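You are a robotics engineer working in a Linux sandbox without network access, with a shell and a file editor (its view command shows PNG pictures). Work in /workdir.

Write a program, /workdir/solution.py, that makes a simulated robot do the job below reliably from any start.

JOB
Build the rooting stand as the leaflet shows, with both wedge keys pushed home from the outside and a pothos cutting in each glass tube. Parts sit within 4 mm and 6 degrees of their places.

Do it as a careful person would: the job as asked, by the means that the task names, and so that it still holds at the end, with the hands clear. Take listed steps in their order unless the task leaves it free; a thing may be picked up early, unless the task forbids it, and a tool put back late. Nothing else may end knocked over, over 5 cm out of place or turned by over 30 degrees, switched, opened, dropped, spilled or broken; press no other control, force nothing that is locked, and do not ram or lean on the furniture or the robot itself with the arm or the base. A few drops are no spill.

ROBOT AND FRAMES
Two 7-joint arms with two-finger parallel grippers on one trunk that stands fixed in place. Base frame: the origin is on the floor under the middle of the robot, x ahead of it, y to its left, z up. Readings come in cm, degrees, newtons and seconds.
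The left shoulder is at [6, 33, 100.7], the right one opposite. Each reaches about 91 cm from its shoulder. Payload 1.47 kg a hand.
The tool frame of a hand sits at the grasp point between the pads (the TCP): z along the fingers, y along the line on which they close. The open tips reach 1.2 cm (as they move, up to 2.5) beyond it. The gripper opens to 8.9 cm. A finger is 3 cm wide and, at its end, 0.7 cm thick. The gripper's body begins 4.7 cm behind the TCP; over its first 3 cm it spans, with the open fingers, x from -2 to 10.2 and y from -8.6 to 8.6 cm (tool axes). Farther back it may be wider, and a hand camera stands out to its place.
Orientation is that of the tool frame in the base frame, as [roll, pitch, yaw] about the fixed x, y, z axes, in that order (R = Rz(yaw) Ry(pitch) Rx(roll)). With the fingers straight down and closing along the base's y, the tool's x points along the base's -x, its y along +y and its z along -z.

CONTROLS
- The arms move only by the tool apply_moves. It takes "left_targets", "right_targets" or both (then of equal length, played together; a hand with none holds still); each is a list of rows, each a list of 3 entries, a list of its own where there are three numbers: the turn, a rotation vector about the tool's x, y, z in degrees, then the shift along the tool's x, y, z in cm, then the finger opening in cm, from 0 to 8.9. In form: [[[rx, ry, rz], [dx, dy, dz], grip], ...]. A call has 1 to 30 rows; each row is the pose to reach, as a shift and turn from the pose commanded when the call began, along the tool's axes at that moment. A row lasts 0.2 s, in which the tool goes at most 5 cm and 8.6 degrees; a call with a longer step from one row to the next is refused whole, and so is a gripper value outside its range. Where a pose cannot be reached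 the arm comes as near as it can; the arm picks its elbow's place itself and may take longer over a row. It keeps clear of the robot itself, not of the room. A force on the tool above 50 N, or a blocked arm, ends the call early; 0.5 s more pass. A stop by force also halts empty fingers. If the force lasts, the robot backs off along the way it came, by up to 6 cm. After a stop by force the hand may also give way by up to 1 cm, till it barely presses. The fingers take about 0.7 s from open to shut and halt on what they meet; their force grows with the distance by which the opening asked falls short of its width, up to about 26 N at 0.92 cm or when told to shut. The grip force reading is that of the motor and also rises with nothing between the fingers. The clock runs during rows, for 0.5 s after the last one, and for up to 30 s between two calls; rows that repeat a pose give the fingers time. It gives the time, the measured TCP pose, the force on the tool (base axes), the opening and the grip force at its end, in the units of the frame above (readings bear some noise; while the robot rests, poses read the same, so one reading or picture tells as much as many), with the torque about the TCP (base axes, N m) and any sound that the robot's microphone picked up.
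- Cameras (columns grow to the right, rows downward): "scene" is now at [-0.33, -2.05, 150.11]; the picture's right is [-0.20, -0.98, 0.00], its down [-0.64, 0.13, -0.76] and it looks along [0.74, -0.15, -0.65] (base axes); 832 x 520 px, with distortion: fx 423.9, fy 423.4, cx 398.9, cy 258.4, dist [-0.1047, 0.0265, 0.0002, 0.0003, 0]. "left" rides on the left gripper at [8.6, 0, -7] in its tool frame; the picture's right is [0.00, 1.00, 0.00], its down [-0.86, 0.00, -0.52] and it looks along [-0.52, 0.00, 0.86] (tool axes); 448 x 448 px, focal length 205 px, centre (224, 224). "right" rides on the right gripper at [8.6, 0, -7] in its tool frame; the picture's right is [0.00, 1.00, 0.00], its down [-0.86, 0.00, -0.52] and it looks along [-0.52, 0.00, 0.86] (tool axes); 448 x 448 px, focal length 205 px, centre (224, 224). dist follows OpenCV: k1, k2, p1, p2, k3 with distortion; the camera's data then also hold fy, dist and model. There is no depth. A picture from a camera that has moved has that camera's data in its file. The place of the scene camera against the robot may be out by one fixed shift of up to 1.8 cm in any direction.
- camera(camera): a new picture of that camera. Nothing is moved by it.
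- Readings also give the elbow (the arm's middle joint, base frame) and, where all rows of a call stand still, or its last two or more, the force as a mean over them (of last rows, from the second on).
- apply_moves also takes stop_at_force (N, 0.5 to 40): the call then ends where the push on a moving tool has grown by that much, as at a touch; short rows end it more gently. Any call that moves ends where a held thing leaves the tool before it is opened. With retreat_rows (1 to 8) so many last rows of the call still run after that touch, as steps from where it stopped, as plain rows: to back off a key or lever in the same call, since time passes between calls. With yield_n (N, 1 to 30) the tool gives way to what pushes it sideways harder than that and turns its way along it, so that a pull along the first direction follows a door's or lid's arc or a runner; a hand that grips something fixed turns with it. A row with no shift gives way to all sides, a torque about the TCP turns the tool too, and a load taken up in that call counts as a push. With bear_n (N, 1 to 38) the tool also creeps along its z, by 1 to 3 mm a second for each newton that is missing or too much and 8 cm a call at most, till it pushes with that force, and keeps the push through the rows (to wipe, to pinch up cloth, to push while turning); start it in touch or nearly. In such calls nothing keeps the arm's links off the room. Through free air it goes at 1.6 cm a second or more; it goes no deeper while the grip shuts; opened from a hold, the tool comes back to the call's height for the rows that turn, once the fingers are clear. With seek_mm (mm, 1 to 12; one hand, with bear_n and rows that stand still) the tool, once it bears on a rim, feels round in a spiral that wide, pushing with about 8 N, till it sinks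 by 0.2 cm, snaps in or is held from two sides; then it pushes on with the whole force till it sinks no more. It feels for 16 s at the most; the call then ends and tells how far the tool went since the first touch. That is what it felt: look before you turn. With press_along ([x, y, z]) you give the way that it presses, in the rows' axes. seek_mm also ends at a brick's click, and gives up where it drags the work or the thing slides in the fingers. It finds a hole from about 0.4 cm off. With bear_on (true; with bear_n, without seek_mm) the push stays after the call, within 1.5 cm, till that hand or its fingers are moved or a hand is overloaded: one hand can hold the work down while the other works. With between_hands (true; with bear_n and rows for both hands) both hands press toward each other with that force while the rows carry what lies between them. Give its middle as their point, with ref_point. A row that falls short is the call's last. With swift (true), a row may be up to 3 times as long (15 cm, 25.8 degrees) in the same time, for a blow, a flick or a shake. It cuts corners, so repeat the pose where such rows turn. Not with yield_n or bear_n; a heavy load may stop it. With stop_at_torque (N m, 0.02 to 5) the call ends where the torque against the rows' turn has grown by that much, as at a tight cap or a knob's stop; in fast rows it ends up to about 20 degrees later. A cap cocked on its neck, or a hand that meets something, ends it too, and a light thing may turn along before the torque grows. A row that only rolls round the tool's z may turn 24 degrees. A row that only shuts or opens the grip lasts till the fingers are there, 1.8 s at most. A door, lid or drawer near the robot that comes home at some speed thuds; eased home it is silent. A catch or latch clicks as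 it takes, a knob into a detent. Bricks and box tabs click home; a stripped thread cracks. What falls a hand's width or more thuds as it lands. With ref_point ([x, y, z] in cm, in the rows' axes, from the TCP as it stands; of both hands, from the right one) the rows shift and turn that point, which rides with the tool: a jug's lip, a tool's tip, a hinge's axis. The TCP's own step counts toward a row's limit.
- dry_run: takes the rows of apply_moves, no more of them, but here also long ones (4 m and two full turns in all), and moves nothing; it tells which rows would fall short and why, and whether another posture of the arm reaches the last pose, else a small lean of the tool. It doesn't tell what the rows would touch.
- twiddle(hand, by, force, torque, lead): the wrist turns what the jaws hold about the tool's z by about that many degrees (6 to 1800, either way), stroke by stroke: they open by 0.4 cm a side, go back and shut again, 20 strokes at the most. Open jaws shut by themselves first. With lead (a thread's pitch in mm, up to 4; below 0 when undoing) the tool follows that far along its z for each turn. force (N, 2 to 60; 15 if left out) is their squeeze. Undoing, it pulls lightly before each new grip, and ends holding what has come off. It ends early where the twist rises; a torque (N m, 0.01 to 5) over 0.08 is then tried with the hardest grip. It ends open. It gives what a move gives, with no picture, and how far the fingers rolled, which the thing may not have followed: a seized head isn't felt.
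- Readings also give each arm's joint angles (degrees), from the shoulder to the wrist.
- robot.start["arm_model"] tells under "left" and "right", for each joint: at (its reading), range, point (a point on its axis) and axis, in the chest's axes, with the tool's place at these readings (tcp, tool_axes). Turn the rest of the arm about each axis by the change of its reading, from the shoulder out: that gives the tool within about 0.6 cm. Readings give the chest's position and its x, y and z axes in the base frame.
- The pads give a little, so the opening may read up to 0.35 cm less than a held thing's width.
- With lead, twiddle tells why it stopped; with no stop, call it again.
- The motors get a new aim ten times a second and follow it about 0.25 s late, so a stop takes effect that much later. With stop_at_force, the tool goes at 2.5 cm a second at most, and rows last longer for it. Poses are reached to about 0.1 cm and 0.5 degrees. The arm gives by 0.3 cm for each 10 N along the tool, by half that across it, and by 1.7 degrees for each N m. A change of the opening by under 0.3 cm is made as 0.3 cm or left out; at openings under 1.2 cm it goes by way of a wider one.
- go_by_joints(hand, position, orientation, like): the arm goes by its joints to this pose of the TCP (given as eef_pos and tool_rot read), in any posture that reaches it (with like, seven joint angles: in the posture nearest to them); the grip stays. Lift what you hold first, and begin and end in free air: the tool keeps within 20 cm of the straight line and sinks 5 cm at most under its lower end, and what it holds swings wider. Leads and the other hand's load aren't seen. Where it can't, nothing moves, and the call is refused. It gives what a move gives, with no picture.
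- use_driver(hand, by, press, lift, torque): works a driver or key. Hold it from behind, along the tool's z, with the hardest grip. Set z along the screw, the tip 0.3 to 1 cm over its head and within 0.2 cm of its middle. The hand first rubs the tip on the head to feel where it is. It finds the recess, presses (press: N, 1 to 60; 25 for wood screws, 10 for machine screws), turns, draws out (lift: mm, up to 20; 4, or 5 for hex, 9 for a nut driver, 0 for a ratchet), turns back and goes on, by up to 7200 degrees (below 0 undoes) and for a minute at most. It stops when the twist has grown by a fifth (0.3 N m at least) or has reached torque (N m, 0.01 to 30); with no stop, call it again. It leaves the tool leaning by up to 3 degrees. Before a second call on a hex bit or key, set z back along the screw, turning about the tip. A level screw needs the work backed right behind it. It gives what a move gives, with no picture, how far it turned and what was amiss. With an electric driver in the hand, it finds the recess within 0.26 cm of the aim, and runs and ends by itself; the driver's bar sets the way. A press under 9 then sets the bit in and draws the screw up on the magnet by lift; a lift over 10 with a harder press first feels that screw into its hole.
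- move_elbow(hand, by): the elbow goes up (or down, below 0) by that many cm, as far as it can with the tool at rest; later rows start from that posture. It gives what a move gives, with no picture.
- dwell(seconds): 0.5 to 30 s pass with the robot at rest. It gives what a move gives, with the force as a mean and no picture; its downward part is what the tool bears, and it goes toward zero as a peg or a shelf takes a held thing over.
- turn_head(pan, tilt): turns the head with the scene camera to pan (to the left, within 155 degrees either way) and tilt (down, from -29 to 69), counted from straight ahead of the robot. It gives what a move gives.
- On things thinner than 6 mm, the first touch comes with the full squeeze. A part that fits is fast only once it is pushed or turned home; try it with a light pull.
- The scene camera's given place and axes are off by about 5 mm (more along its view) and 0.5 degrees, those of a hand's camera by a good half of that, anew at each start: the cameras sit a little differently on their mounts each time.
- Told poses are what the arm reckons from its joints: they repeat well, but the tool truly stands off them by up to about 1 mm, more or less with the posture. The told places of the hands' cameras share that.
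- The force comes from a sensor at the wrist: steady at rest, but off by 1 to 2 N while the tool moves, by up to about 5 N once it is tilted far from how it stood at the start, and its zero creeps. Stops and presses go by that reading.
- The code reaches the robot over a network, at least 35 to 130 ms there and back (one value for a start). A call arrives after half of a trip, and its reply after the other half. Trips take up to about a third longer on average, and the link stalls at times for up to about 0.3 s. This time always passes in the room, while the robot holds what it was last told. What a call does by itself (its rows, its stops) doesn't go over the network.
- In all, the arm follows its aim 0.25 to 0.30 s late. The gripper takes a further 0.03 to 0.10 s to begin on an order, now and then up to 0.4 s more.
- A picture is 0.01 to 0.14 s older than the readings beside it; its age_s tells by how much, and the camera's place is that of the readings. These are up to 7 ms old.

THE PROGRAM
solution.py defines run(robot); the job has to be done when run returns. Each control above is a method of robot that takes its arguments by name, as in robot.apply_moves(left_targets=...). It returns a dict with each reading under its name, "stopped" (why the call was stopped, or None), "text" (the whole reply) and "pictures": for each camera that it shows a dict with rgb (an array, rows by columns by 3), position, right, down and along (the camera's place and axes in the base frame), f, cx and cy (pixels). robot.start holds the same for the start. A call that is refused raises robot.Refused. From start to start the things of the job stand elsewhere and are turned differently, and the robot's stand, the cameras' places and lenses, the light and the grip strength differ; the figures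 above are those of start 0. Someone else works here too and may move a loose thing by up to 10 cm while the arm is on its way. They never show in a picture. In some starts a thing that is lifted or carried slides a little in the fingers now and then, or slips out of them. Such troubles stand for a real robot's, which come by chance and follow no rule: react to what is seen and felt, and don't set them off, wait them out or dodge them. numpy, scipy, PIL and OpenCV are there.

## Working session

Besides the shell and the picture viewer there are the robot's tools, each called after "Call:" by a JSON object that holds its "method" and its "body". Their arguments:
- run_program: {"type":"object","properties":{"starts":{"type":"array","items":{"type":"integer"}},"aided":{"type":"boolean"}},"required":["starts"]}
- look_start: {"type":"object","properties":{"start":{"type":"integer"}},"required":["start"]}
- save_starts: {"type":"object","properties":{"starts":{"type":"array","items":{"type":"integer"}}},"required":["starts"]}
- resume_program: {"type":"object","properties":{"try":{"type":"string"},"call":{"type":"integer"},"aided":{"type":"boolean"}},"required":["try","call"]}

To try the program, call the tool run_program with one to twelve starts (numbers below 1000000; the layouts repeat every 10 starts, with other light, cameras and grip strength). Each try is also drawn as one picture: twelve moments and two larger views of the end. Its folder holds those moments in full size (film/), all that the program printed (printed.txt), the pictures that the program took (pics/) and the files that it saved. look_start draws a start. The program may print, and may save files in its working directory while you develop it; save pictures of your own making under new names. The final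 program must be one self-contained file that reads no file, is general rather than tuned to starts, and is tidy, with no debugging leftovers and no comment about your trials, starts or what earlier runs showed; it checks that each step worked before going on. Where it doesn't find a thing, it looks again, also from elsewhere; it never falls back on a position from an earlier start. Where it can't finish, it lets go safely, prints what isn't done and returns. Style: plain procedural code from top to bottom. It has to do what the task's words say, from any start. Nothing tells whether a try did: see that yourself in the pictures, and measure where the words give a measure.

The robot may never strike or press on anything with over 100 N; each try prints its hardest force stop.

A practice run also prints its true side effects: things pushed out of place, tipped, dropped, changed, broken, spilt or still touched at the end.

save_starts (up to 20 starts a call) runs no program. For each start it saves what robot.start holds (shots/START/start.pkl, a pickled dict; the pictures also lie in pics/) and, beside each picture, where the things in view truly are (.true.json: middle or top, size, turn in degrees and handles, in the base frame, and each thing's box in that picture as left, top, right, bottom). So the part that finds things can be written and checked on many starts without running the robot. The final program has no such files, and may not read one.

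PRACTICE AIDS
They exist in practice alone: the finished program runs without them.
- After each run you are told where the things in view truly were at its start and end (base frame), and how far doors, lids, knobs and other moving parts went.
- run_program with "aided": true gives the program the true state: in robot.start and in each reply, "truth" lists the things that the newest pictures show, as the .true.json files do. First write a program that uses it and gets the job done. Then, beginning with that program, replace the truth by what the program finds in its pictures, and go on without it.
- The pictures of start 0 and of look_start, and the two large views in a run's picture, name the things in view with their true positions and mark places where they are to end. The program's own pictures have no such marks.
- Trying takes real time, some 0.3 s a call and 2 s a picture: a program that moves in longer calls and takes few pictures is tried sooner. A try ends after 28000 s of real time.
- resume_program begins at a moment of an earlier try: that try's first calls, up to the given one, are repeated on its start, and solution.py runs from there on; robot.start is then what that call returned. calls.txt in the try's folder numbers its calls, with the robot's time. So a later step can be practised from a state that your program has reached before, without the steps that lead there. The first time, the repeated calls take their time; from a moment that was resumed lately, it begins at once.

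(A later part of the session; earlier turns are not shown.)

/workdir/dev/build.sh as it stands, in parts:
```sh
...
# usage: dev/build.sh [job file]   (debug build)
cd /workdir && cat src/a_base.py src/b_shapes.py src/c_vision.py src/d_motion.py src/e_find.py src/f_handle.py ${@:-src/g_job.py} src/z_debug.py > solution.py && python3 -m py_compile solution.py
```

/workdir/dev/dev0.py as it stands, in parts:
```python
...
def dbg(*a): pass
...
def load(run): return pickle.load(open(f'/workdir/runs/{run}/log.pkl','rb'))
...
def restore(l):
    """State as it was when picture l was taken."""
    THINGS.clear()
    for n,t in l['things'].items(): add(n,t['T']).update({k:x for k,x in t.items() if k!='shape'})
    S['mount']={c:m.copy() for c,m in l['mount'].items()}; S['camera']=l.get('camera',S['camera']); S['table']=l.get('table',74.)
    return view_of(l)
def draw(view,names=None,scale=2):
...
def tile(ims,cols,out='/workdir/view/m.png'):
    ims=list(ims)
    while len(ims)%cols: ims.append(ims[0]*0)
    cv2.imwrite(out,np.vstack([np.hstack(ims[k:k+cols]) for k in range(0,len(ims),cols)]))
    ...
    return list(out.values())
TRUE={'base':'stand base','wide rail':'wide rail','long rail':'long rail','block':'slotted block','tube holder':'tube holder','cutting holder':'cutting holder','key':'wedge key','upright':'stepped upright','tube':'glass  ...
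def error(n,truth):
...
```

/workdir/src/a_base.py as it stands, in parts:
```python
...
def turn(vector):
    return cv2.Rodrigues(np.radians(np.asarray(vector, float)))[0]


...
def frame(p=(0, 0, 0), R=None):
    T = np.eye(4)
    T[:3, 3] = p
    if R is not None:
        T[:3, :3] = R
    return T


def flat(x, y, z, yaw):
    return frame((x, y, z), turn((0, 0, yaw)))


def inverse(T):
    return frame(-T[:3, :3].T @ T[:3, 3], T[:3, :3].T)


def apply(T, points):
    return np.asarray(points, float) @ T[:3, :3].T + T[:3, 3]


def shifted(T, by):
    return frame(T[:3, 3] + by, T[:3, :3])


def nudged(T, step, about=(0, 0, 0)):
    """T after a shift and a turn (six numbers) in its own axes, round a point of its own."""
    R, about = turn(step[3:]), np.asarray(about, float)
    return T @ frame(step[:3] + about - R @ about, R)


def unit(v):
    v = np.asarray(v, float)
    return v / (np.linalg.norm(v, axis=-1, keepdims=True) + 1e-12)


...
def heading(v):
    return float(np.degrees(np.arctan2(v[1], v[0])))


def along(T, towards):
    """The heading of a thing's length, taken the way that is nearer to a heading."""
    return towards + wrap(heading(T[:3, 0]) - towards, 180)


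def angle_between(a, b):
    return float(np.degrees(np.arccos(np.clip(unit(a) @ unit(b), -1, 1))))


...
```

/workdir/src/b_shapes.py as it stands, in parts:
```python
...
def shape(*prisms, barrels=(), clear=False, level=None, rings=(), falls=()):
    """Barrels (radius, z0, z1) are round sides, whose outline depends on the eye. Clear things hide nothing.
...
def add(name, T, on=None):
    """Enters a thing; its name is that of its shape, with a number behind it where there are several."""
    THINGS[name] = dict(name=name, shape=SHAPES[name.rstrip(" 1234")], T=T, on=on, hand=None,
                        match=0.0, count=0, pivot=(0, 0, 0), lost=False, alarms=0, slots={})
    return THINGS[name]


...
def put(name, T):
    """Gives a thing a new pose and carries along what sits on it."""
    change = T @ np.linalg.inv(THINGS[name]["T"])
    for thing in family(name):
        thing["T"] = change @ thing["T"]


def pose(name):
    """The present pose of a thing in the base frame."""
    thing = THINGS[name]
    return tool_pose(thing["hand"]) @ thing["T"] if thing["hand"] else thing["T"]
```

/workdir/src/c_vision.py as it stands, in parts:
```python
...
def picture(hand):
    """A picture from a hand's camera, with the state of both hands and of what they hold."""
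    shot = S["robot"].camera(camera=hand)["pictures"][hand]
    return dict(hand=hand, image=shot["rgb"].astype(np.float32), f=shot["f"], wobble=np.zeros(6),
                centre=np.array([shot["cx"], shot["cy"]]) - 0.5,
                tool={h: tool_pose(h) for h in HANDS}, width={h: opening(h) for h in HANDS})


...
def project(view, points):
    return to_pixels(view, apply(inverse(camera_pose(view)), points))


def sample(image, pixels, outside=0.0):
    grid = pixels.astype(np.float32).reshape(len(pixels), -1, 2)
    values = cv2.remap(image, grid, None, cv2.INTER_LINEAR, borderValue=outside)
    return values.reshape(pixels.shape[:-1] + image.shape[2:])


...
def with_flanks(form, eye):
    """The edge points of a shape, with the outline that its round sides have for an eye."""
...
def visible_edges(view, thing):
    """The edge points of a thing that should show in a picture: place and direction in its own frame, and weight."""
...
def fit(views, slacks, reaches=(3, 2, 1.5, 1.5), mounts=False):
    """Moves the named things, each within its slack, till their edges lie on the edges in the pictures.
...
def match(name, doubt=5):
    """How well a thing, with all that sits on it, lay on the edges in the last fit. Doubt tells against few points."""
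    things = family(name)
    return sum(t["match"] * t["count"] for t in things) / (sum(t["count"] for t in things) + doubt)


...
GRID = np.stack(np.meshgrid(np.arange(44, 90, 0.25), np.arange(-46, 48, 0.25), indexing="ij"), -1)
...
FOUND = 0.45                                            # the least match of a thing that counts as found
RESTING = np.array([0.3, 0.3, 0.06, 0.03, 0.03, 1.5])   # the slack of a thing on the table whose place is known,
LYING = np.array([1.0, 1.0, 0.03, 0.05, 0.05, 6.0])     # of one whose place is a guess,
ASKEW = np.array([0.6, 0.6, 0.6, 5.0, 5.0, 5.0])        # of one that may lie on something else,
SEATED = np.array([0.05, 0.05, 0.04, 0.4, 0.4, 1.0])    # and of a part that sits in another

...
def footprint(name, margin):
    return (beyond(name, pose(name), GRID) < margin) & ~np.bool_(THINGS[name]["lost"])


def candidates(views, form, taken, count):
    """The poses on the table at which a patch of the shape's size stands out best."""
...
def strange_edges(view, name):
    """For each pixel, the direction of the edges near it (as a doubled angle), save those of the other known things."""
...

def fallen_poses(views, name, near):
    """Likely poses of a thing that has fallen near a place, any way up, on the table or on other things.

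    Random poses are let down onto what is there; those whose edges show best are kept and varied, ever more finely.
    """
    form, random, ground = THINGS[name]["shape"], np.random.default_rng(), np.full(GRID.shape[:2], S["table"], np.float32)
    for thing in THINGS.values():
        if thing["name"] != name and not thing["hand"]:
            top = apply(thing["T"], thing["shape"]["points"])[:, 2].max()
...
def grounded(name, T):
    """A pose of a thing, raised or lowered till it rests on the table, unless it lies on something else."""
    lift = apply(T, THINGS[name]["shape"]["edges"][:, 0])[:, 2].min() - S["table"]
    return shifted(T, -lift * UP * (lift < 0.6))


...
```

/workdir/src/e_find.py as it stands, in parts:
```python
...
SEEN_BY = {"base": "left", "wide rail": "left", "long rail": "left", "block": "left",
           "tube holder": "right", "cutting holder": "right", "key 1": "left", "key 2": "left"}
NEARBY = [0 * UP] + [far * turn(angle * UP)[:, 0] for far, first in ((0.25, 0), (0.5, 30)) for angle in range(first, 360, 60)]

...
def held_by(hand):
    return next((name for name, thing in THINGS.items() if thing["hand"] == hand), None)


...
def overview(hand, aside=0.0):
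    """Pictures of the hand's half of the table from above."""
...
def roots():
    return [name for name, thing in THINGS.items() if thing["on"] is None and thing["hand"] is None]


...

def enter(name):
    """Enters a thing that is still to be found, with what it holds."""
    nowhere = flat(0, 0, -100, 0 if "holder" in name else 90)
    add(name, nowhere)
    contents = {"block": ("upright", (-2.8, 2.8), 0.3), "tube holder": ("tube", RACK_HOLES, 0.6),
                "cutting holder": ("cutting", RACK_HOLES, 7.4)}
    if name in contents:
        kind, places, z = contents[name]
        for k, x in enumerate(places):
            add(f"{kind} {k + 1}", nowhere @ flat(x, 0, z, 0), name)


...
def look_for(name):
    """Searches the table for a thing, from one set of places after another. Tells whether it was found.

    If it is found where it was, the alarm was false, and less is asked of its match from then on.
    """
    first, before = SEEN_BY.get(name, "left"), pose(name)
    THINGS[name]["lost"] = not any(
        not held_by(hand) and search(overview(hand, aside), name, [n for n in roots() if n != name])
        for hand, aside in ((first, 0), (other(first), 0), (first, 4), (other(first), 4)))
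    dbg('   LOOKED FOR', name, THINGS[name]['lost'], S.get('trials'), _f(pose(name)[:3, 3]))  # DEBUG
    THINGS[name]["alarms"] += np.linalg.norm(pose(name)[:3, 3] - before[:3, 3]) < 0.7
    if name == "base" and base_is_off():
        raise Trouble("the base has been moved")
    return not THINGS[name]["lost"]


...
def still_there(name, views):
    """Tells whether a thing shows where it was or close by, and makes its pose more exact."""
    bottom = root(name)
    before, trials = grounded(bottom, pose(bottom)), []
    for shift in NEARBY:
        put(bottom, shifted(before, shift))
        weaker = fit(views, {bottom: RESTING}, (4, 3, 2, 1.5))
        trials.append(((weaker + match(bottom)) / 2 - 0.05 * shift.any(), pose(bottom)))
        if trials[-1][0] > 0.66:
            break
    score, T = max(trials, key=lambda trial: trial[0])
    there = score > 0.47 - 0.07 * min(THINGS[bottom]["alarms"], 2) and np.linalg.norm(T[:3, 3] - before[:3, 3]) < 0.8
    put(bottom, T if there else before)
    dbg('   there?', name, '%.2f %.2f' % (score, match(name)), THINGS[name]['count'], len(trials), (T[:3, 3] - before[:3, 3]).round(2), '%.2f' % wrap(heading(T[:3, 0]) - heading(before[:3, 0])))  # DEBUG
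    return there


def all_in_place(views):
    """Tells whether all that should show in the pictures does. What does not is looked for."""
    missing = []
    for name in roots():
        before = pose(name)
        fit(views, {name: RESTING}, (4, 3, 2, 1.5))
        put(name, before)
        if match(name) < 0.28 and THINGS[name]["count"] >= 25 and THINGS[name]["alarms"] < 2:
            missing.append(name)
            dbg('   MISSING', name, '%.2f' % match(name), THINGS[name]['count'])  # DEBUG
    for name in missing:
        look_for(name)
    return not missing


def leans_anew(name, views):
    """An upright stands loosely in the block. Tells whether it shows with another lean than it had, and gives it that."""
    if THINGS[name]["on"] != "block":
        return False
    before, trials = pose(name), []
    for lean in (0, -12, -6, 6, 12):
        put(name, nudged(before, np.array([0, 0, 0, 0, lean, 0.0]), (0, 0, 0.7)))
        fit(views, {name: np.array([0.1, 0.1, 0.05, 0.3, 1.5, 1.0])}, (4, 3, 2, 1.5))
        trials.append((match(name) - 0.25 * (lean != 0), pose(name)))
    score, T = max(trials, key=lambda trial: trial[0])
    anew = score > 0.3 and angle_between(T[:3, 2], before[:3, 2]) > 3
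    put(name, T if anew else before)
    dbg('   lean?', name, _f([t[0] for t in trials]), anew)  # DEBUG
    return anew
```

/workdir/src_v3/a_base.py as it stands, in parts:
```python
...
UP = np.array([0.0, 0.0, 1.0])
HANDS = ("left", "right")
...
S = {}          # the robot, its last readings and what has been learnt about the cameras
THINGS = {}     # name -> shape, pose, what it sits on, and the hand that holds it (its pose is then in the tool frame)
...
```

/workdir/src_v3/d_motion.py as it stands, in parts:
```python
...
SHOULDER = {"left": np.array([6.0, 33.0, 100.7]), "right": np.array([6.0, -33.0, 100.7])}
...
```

View /workdir/view/m.png

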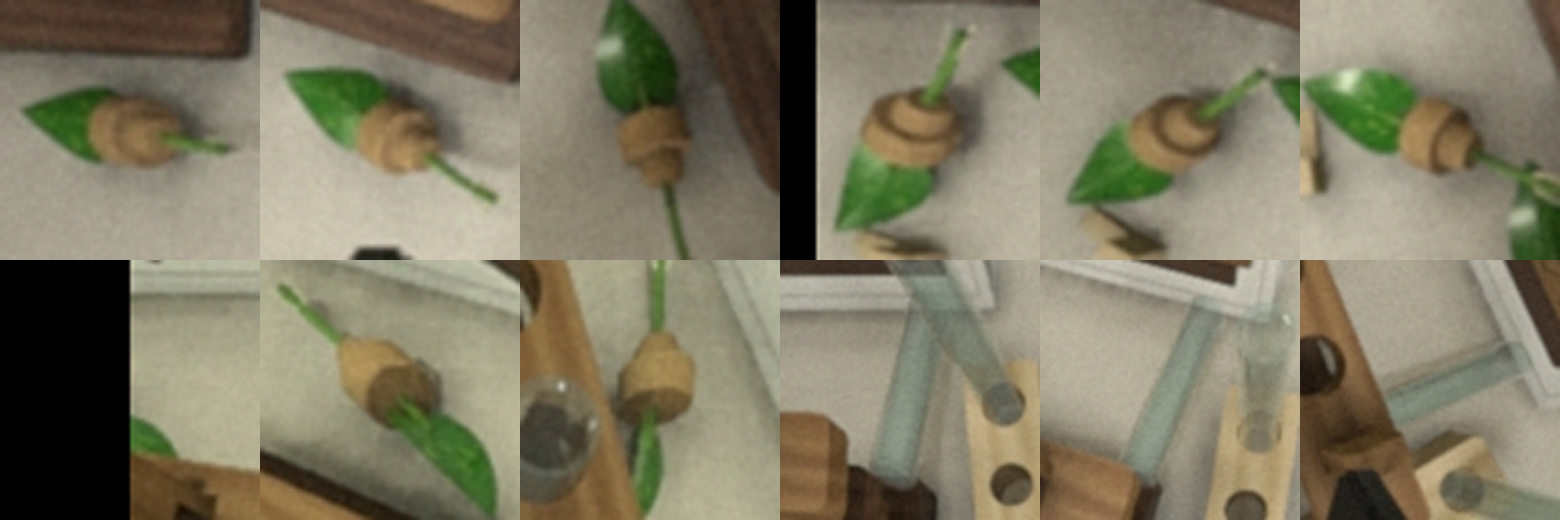

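```bash
cd /workdir && python3 - <<'E'
import re
p='src/c_vision.py'; s=open(p).read()
a=s.index('def fallen_poses')
s=s[:a]+'''def tops(name, limit):
    """A map of how high the other things stand over the table, leaving out those that are higher than a limit."""
    heights = np.zeros(GRID.shape[:2], np.float32)
    for other in [n for n, thing in THINGS.items() if n != name and not thing["hand"]]:
        top = apply(pose(other), THINGS[other]["shape"]["points"])[:, 2].max() - S["table"]
        heights = np.maximum(heights, np.float32(top * (top < limit) * footprint(other, -0.3)))
    return heights


def cells(points):
    return (points[..., 1::-1] - GRID[0, 0, ::-1]) * 4


def let_down(guesses, hull, layers):
    """Turns and places for guesses (x, y, roll, pitch, yaw, layer), each resting on one of two maps of heights."""
    R = np.float32(Rotation.from_euler("xyz", guesses[:, 2:5], degrees=True).as_matrix().transpose(0, 2, 1))
    place, under = np.float32(guesses[:, None, :3] * (1, 1, 0)), hull @ R
    below = np.where(guesses[:, 5:] > 0, *[sample(layer, cells(under + place)) for layer in layers])
    place[:, 0, 2] = S["table"] + (below - under[..., 2]).max(1)
    return R, place


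def evidence(view, field, points, ways):
    """How well each of many sets of edge points lies along the edges of a picture."""
    pixel = project(view, points)
    u, v = np.moveaxis(unit(project(view, points + 0.1 * ways) - pixel), -1, 0)
    found = sample(field, pixel)
    return (found[..., 0] * (v * v - u * u) - found[..., 1] * 2 * u * v).mean(1)


def fallen_poses(views, name):
    """Likely poses of a thing that has fallen, any way up, on the table or on other things.

    Random poses near its last place are let down; those whose edges show best are kept and varied, ever more finely.
    """
    form, random, poses = THINGS[name]["shape"], np.random.default_rng(), []
    fields, layers = [strange_edges(view, name) for view in views], [tops(name, limit) for limit in (4, 99)]
    inland = cv2.erode(np.float32(S["bare"] & (GRID[..., 0] < 88)), np.ones((9, 9)))
    spread = np.array([0.12, 0.12, 2.0 * (not form["barrels"]), 1.2, 9 / abs(form["points"]).max(), 0])
    for fall in form["falls"]:
        edges = with_flanks(form, 30 * fall[2])
        edges = random.permutation(edges[(edges[:, 2:4] @ fall[2]).max(1) > 0.3 * edges[:, 4].any(1) - 0.01])[:50]
        middle, hull = edges[:, 0].mean(0), random.permutation(form["edges"][:, 0])[:60]
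        point, way, hull = (np.float32(p @ fall.T) for p in (edges[:, 0] - middle, edges[:, 1], hull - middle))
        guesses = random.normal(size=(30000, 6)) * (8, 8, 4.5 * spread[2], 7, 400, 1)
        guesses[:, :2] += pose(name)[:2, 3]
        guesses[::2, 2:4] = 0
        for blur in (3.5, 2.8, 2.2, 1.6, 1.2):
            R, place = let_down(guesses, hull, layers)
            score = sum(evidence(view, cv2.GaussianBlur(field, (0, 0), blur), point @ R + place, way @ R)
                        for view, field in zip(views, fields))
            order = np.argsort(-score * sample(inland, cells(place))[:, 0])[:3000]
            kinds = np.round(guesses[order][:, [0, 1, 4]] / (1.5, 1.5, 30))
            kept = order[np.sort(np.unique(kinds, axis=0, return_index=True)[1])][:int(30 * blur)]
            changes = random.normal(size=(80, len(kept), 6)) * blur * spread
            guesses = np.vstack([guesses[kept], *(guesses[kept] + changes)])
        poses += [frame(place[k, 0], R[k].T @ fall) @ frame(-middle) for k in kept[:5]]
    return poses


def on_table(name, T, up=None):
    """A pose of a thing on the table, tipped to the nearest way in which it can lie, or till a given side is up."""
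    form = THINGS[name]["shape"]
    if up is None:
        up = max((fall[2] for fall in form["falls"]), key=lambda side: side @ T[2, :3], default=UP)
    T = nudged(T, np.r_[0, 0, 0, unit(np.cross(up, T[2, :3])) * angle_between(up, T[2, :3])], form["points"].mean(0))
    return shifted(T, (S["table"] - apply(T, form["edges"][:, 0])[:, 2].min()) * UP)


def toppled(name):
    return pose(name)[2, 2] < 0.7


def perched(name):
    """Whether a thing rests on something else than the table."""
    points = THINGS[name]["shape"]["edges"][:, 0]
    return abs(apply(pose(name), points) - apply(on_table(name, pose(name)), points)).max() > 0.5


def level_slack(name, slack):
    """The slack of a thing on the table, in its own axes. One that may rock or lean has more."""
    if THINGS[name]["shape"]["barrels"] and name.startswith("cutting") or perched(name):
        return ASKEW / 2
    return (slack.reshape(2, 3) @ abs(pose(name)[:3, :3])).ravel()


def search(views, name, taken, needed=FOUND):
    """Looks for a thing all over the table, away from the things that are taken. Tells whether it was found.

    Once the table is known, a part is also looked for lying about, and in the slots into which it may have dropped.
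    """
    thing, before = THINGS[name], pose(name)

    def trial(T, slack, on=None):
        put(name, T)
        fit(views, {name: level_slack(name, slack) if slack is LYING else slack}, (5, 3, 2, 1.5))
        return match(name, 35) - 0.05 * (slack is ASKEW), thing["T"], on

    trials = [trial(pose(on) @ local, LOOSE, on) for on, local in thing["slots"]]
    if name in SEEN_BY:
        for T in candidates(views, thing["shape"], taken, 6) + [on_table(name, before, UP)]:
            for half_turn in (0, 180)[:1 + name.startswith("key")]:
                trials.append(trial(flat(*T[:3, 3], along(T, heading(before[:3, 0])) + half_turn), LYING))
    put(name, before)
    if "bare" in S and thing["shape"]["falls"] and max([t[0] for t in trials], default=0) < 0.75:
        for T in fallen_poses(views, name):
            trials.append(trial(T, ASKEW))
            trials.append(trial(on_table(name, thing["T"]), LYING))
    score, T, on = max(trials, key=lambda t: t[0])
    put(name, T if score > needed else before)
    thing.update(lost=score <= needed, on=on if score > needed else None)
    S['trials'] = [(round(t[0], 2), t[2], t[1][:3, 3].round(1).tolist()) for t in sorted(trials, key=lambda t: -t[0])]  # DEBUG
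    return score > needed
'''
s=s.replace('''SEATED = np.array([0.05, 0.05, 0.04, 0.4, 0.4, 1.0])    # and of a part that sits in another''','''LOOSE = np.array([0.1, 0.1, 0.05, 1.5, 1.5, 1.0])       # of one that has dropped into a slot,
SEATED = np.array([0.05, 0.05, 0.04, 0.4, 0.4, 1.0])    # and of a part that sits in another''')
s=s.replace('''    if THINGS[name]["shape"]["barrels"] and name.startswith("cutting") or perched(name):''','''    if name[:-2] == "cutting" or perched(name):''')
open(p,'w').write(s)

p='src/b_shapes.py'; s=open(p).read()
s=s.replace('alarms=0, slots={})','alarms=0, slots=[])')
s+='''

def lose(name):
    """Forgets where a thing is, but for the spot near which it has to be."""
    T = flat(*pose(name)[:2, 3], -100, heading(pose(name)[:3, 0]))
    THINGS[name].update(T=T, hand=None, on=None, pivot=(0, 0, 0), lost=True)
'''
open(p,'w').write(s)

p='src/e_find.py'; s=open(p).read()
s=s.replace('''    nowhere = flat(0, 0, -100, 0 if "holder" in name else 90)''','''    nowhere = flat(*SHOULDER[SEEN_BY[name]][:2], -100, 0 if "holder" in name else 90)''')
s=s.replace('''            add(f"{kind} {k + 1}", nowhere @ flat(x, 0, z, 0), name)
''','''            slots = [(name, leaning(flat(x, 0, z, 0), lean)) for lean in (LEANS if name == "block" else [0])]
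            add(f"{kind} {k + 1}", nowhere @ slots[0][1], name)["slots"] = slots
''')
s=s.replace('''def enter(name):''','''def leaning(T, lean):
    return nudged(T, np.array([0, 0, 0, 0, lean, 0.0]), (0, 0, 0.7))


def enter(name):''')
s=s.replace('''NEARBY = [0 * UP] + [far * turn(angle * UP)[:, 0] for far, first in ((0.25, 0), (0.5, 30)) for angle in range(first, 360, 60)]''','''NEARBY = [0 * UP] + [(0.5 if angle % 60 else 0.25) * turn(angle * UP)[:, 0]
                     for angle in sorted(range(0, 360, 30), key=lambda angle: angle % 60)]
LEANS = (0, -12, -6, 6, 12)     # of an upright in the block''')
s=s.replace('''    for lean in (0, -12, -6, 6, 12):
        put(name, nudged(before, np.array([0, 0, 0, 0, lean, 0.0]), (0, 0, 0.7)))
        fit(views, {name: np.array([0.1, 0.1, 0.05, 0.3, 1.5, 1.0])}, (4, 3, 2, 1.5))''','''    for lean in LEANS:
        put(name, leaning(before, lean))
        fit(views, {name: LOOSE * (1, 1, 1, 0.2, 1, 1)}, (4, 3, 2, 1.5))''')
a=s.index('    first, before = SEEN_BY.get'); b=s.index("    dbg('   LOOKED FOR'")
s=s[:a]+'''    before, views = pose(name), []
    first = HANDS[int(before[1, 3] < -5)]
    for hand, aside, needed in zip((first, other(first)) * 2, (0, 0, 4, 4), (0.6, 0.52, FOUND, FOUND)):
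        if not held_by(hand):
            views = views[-3:] + overview(hand, aside)
            if search(views, name, [n for n in roots() if n != name], needed):
                break
'''+s[b:]
s=s.replace("S.get('trials'), _f","S.get('trials')[:4], _f")
s=s.replace('''    before, trials = grounded(bottom, pose(bottom)), []''','''    before, trials = pose(bottom) if perched(bottom) else on_table(bottom, pose(bottom)), []''')
s=s.replace('''weaker = fit(views, {bottom: RESTING}, (4, 3, 2, 1.5))''','''weaker = fit(views, {bottom: level_slack(bottom, RESTING)}, (4, 3, 2, 1.5))''')
s=s.replace('''        fit(views, {name: RESTING}, (4, 3, 2, 1.5))
        put(name, before)''','''        fit(views, {name: level_slack(name, RESTING)}, (4, 3, 2, 1.5))
        put(name, before)''')
open(p,'w').write(s)
E
cat > dev/fall.py <<'E'
# the search for fallen things on logged drops
exec(open('/workdir/dev/dev0.py').read())
import re,glob
def cases(run):
    for line in open(f'/workdir/runs/{run}/dbg.txt'):
        m=re.match(r'DATA (.*?) (\d+) \[(.*)\]',line)
        if m: yield run,m.group(1),int(m.group(2)),np.array([float(x) for x in m.group(3).split()])
C=[c for p in sys.argv[1].split(',') for f in sorted(glob.glob(f'/workdir/runs/{p}*')) for c in cases(f.split('/')[-1]) if len(sys.argv)<3 or re.search(sys.argv[2],c[1])]
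ims=[]; found={}
for run,name,k,near in C:
    L=load(run); V=[restore(l) for l in L[k:k+3]]; t=THINGS[name]; S['bare']=L[k]['state']['bare']
    for x in THINGS.values():
        if not isinstance(x.get('slots'),list): x['slots']=[]
    for (r,n),T in found.items():
        if r==run and n not in THINGS: add(n,T)
    if t['on']: t['slots']=[(t['on'],inverse(pose(t['on']))@t['T'])]
    t.update(on=None,lost=True,T=flat(*near[:2],-100,90))
    t0=time.process_time(); ok=search(V,name,[n for n in roots() if n!=name]); dt=time.process_time()-t0
    if ok: found[run,name]=t['T']
    f=t['shape']; c=apply(t['T'],(f['low']+f['high'])/2)
    tr=[x for v in V for x in v['truth'] if x['name']==TRUE[name.rstrip(' 1234')]]; b=min(tr,key=lambda x:np.linalg.norm(c-x['centre']))
    rival=[x[0] for x in S['trials'] if np.linalg.norm(np.array(x[2])-S['trials'][0][2])>2][:1]
    print(run[-2:],name,ok,t['on'],S['trials'][0][0],'rival',rival,c.round(1),'tilt %.0f'%angle_between(t['T'][:3,2],UP),'| true',b['centre'],b['tilt'],'t %.1f'%dt)
    v=max(V,key=lambda v:len(visible_edges(v,t)[0])); px=project(v,c[None])[0]; im=draw(v,[name],2)
    im=np.pad(im,((200,200),(200,200),(0,0))); x,y=np.clip((px*2+200).astype(int),130,1160); ims.append(im[y-130:y+130,x-130:x+130])
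tile(ims,5)
E
python3 dev/fall.py 019
```

```text
80 long rail True None 0.89 rival [0.67] [50.8  9.7 74.6] tilt 0 | true [50.8, 9.7, 74.7] 0 t 0.9
81 key 1 True None 0.81 rival [0.53] [56.4  4.7 75.2] tilt 0 | true [56.3, 4.9, 75.2] 0 t 0.6
81 key 2 True None 0.78 rival [0.47] [65.3 26.  74.6] tilt 90 | true [65.2, 26.1, 74.6] 90 t 7.7
81 tube 1 False None 0.33 rival [0.28] [ 65.9  -5.7 -93.2] tilt 0 | true [67.6, -18.6, 81.3] 0 t 1.6
81 tube 3 False None 0.34 rival [0.28] [ 70.4  -3.8 -93.2] tilt 0 | true [79.6, -11.2, 76.6] 101 t 1.6
81 cutting 1 True None 0.52 rival [0.06] [61.3 -6.7 75.7] tilt 116 | true [61.2, -6.7, 75.6] 116 t 2.6
81 cutting 2 True None 0.54 rival [0.03] [59.   2.5 75.6] tilt 114 | true [59.1, 2.4, 75.6] 113 t 2.6
84 key 1 True None 0.69 rival [0.52] [57.  24.9 75.1] tilt 0 | true [57.0, 24.8, 75.2] 0 t 7.6
84 key 2 True None 0.73 rival [0.7] [71.2 21.6 74.5] tilt 86 | true [71.2, 21.6, 74.6] 90 t 7.5
84 tube 1 True tube holder 0.61 rival [0.32] [ 56.8 -19.3  81.4] tilt 0 | true [56.8, -19.3, 81.3] 0 t 1.5
84 tube 3 True None 0.55 rival [0.53] [ 87.  -16.2  75.3] tilt 90 | true [72.9, -17.6, 81.3] 0 t 1.5
84 cutting 1 True None 0.61 rival [0.27] [80.9 10.6 75.6] tilt 89 | true [80.9, 10.7, 75.6] 90 t 2.6
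84 cutting 2 False None 0.45 rival [0.32] [ 59.4 -27.7 -99. ] tilt 0 | true [80.9, 10.7, 75.6] 90 t 2.6
```

```bash
cd /workdir && cat > dev/t8.py <<'E'
exec(open('/workdir/dev/dev0.py').read())
run,name,k='019_start81','tube 3',66
L=load(run); V=[restore(l) for l in L[k:k+3]]; t=THINGS[name]; t['on']=None
print([x for x in V[0]['truth'] if x['name']=='glass tube' and x['tilt']>50])
best=(0,None)
for yaw in range(-60,61,8):
  for dx in (-.5,0,.5):
    T=frame((79.6+dx,-11.2,76.6),turn((0,0,yaw))@turn((0,101,0))@turn((0,0,180)))@frame((0,0,-6.75))
    put(name,T); fit(V,{name:ASKEW},(5,3,2,1.5))
    if match(name,35)>best[0]: best=(match(name,35),t['T'],yaw)
print(best); put(name,best[1]); ims=[]
for v in V:
    px=project(v,np.array([[79.6,-11.2,76.6]]))[0]
    for names in ([name],['block']):
        im=np.pad(draw(v,names,4),((300,300),(300,300),(0,0))); a,b=np.clip((px*4+300).astype(int),230,2060); ims.append(im[b-230:b+230,a-230:a+230])
tile(ims[::2]+ims[1::2],3)
for r in np.arange(0.9,1.45,.05):
    t['shape']=dict(t['shape'],barrels=[(r,2,13)]); put(name,best[1]); fit(V,{name:ASKEW},(3,2,1.5)); print('%.2f %.2f'%(r,match(name,35)),end=' | ')
E
python3 dev/t8.py
```

```text
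[{'name': 'glass tube', 'centre': [-63.8, 542.7, -5999.8], 'size': [2.7, 2.7, 13.5], 'yaw': 106.0, 'tilt': 88, 'foot_top_z': [-6001.7, -5997.8]}, {'name': 'glass tube', 'centre': [79.6, -11.2, 76.6], 'size': [2.7, 2.7, 13.5], 'yaw': -98.0, 'tilt': 101, 'foot_top_z': [73.7, 79.5]}]
(0.5400516795865633, array([[  0.17,  -0.14,   0.97,  73.01],
       [ -0.2 ,  -0.97,  -0.11, -10.44],
       [  0.96,  -0.17,  -0.2 ,  77.9 ],
       [  0.  ,   0.  ,   0.  ,   1.  ]]), -4)
0.90 0.46 | 0.95 0.46 | 1.00 0.52 | 1.05 0.49 | 1.10 0.48 | 1.15 0.45 | 1.20 0.58 | 1.25 0.61 | 1.30 0.51 | 1.35 0.46 | 1.40 0.39 | 
```

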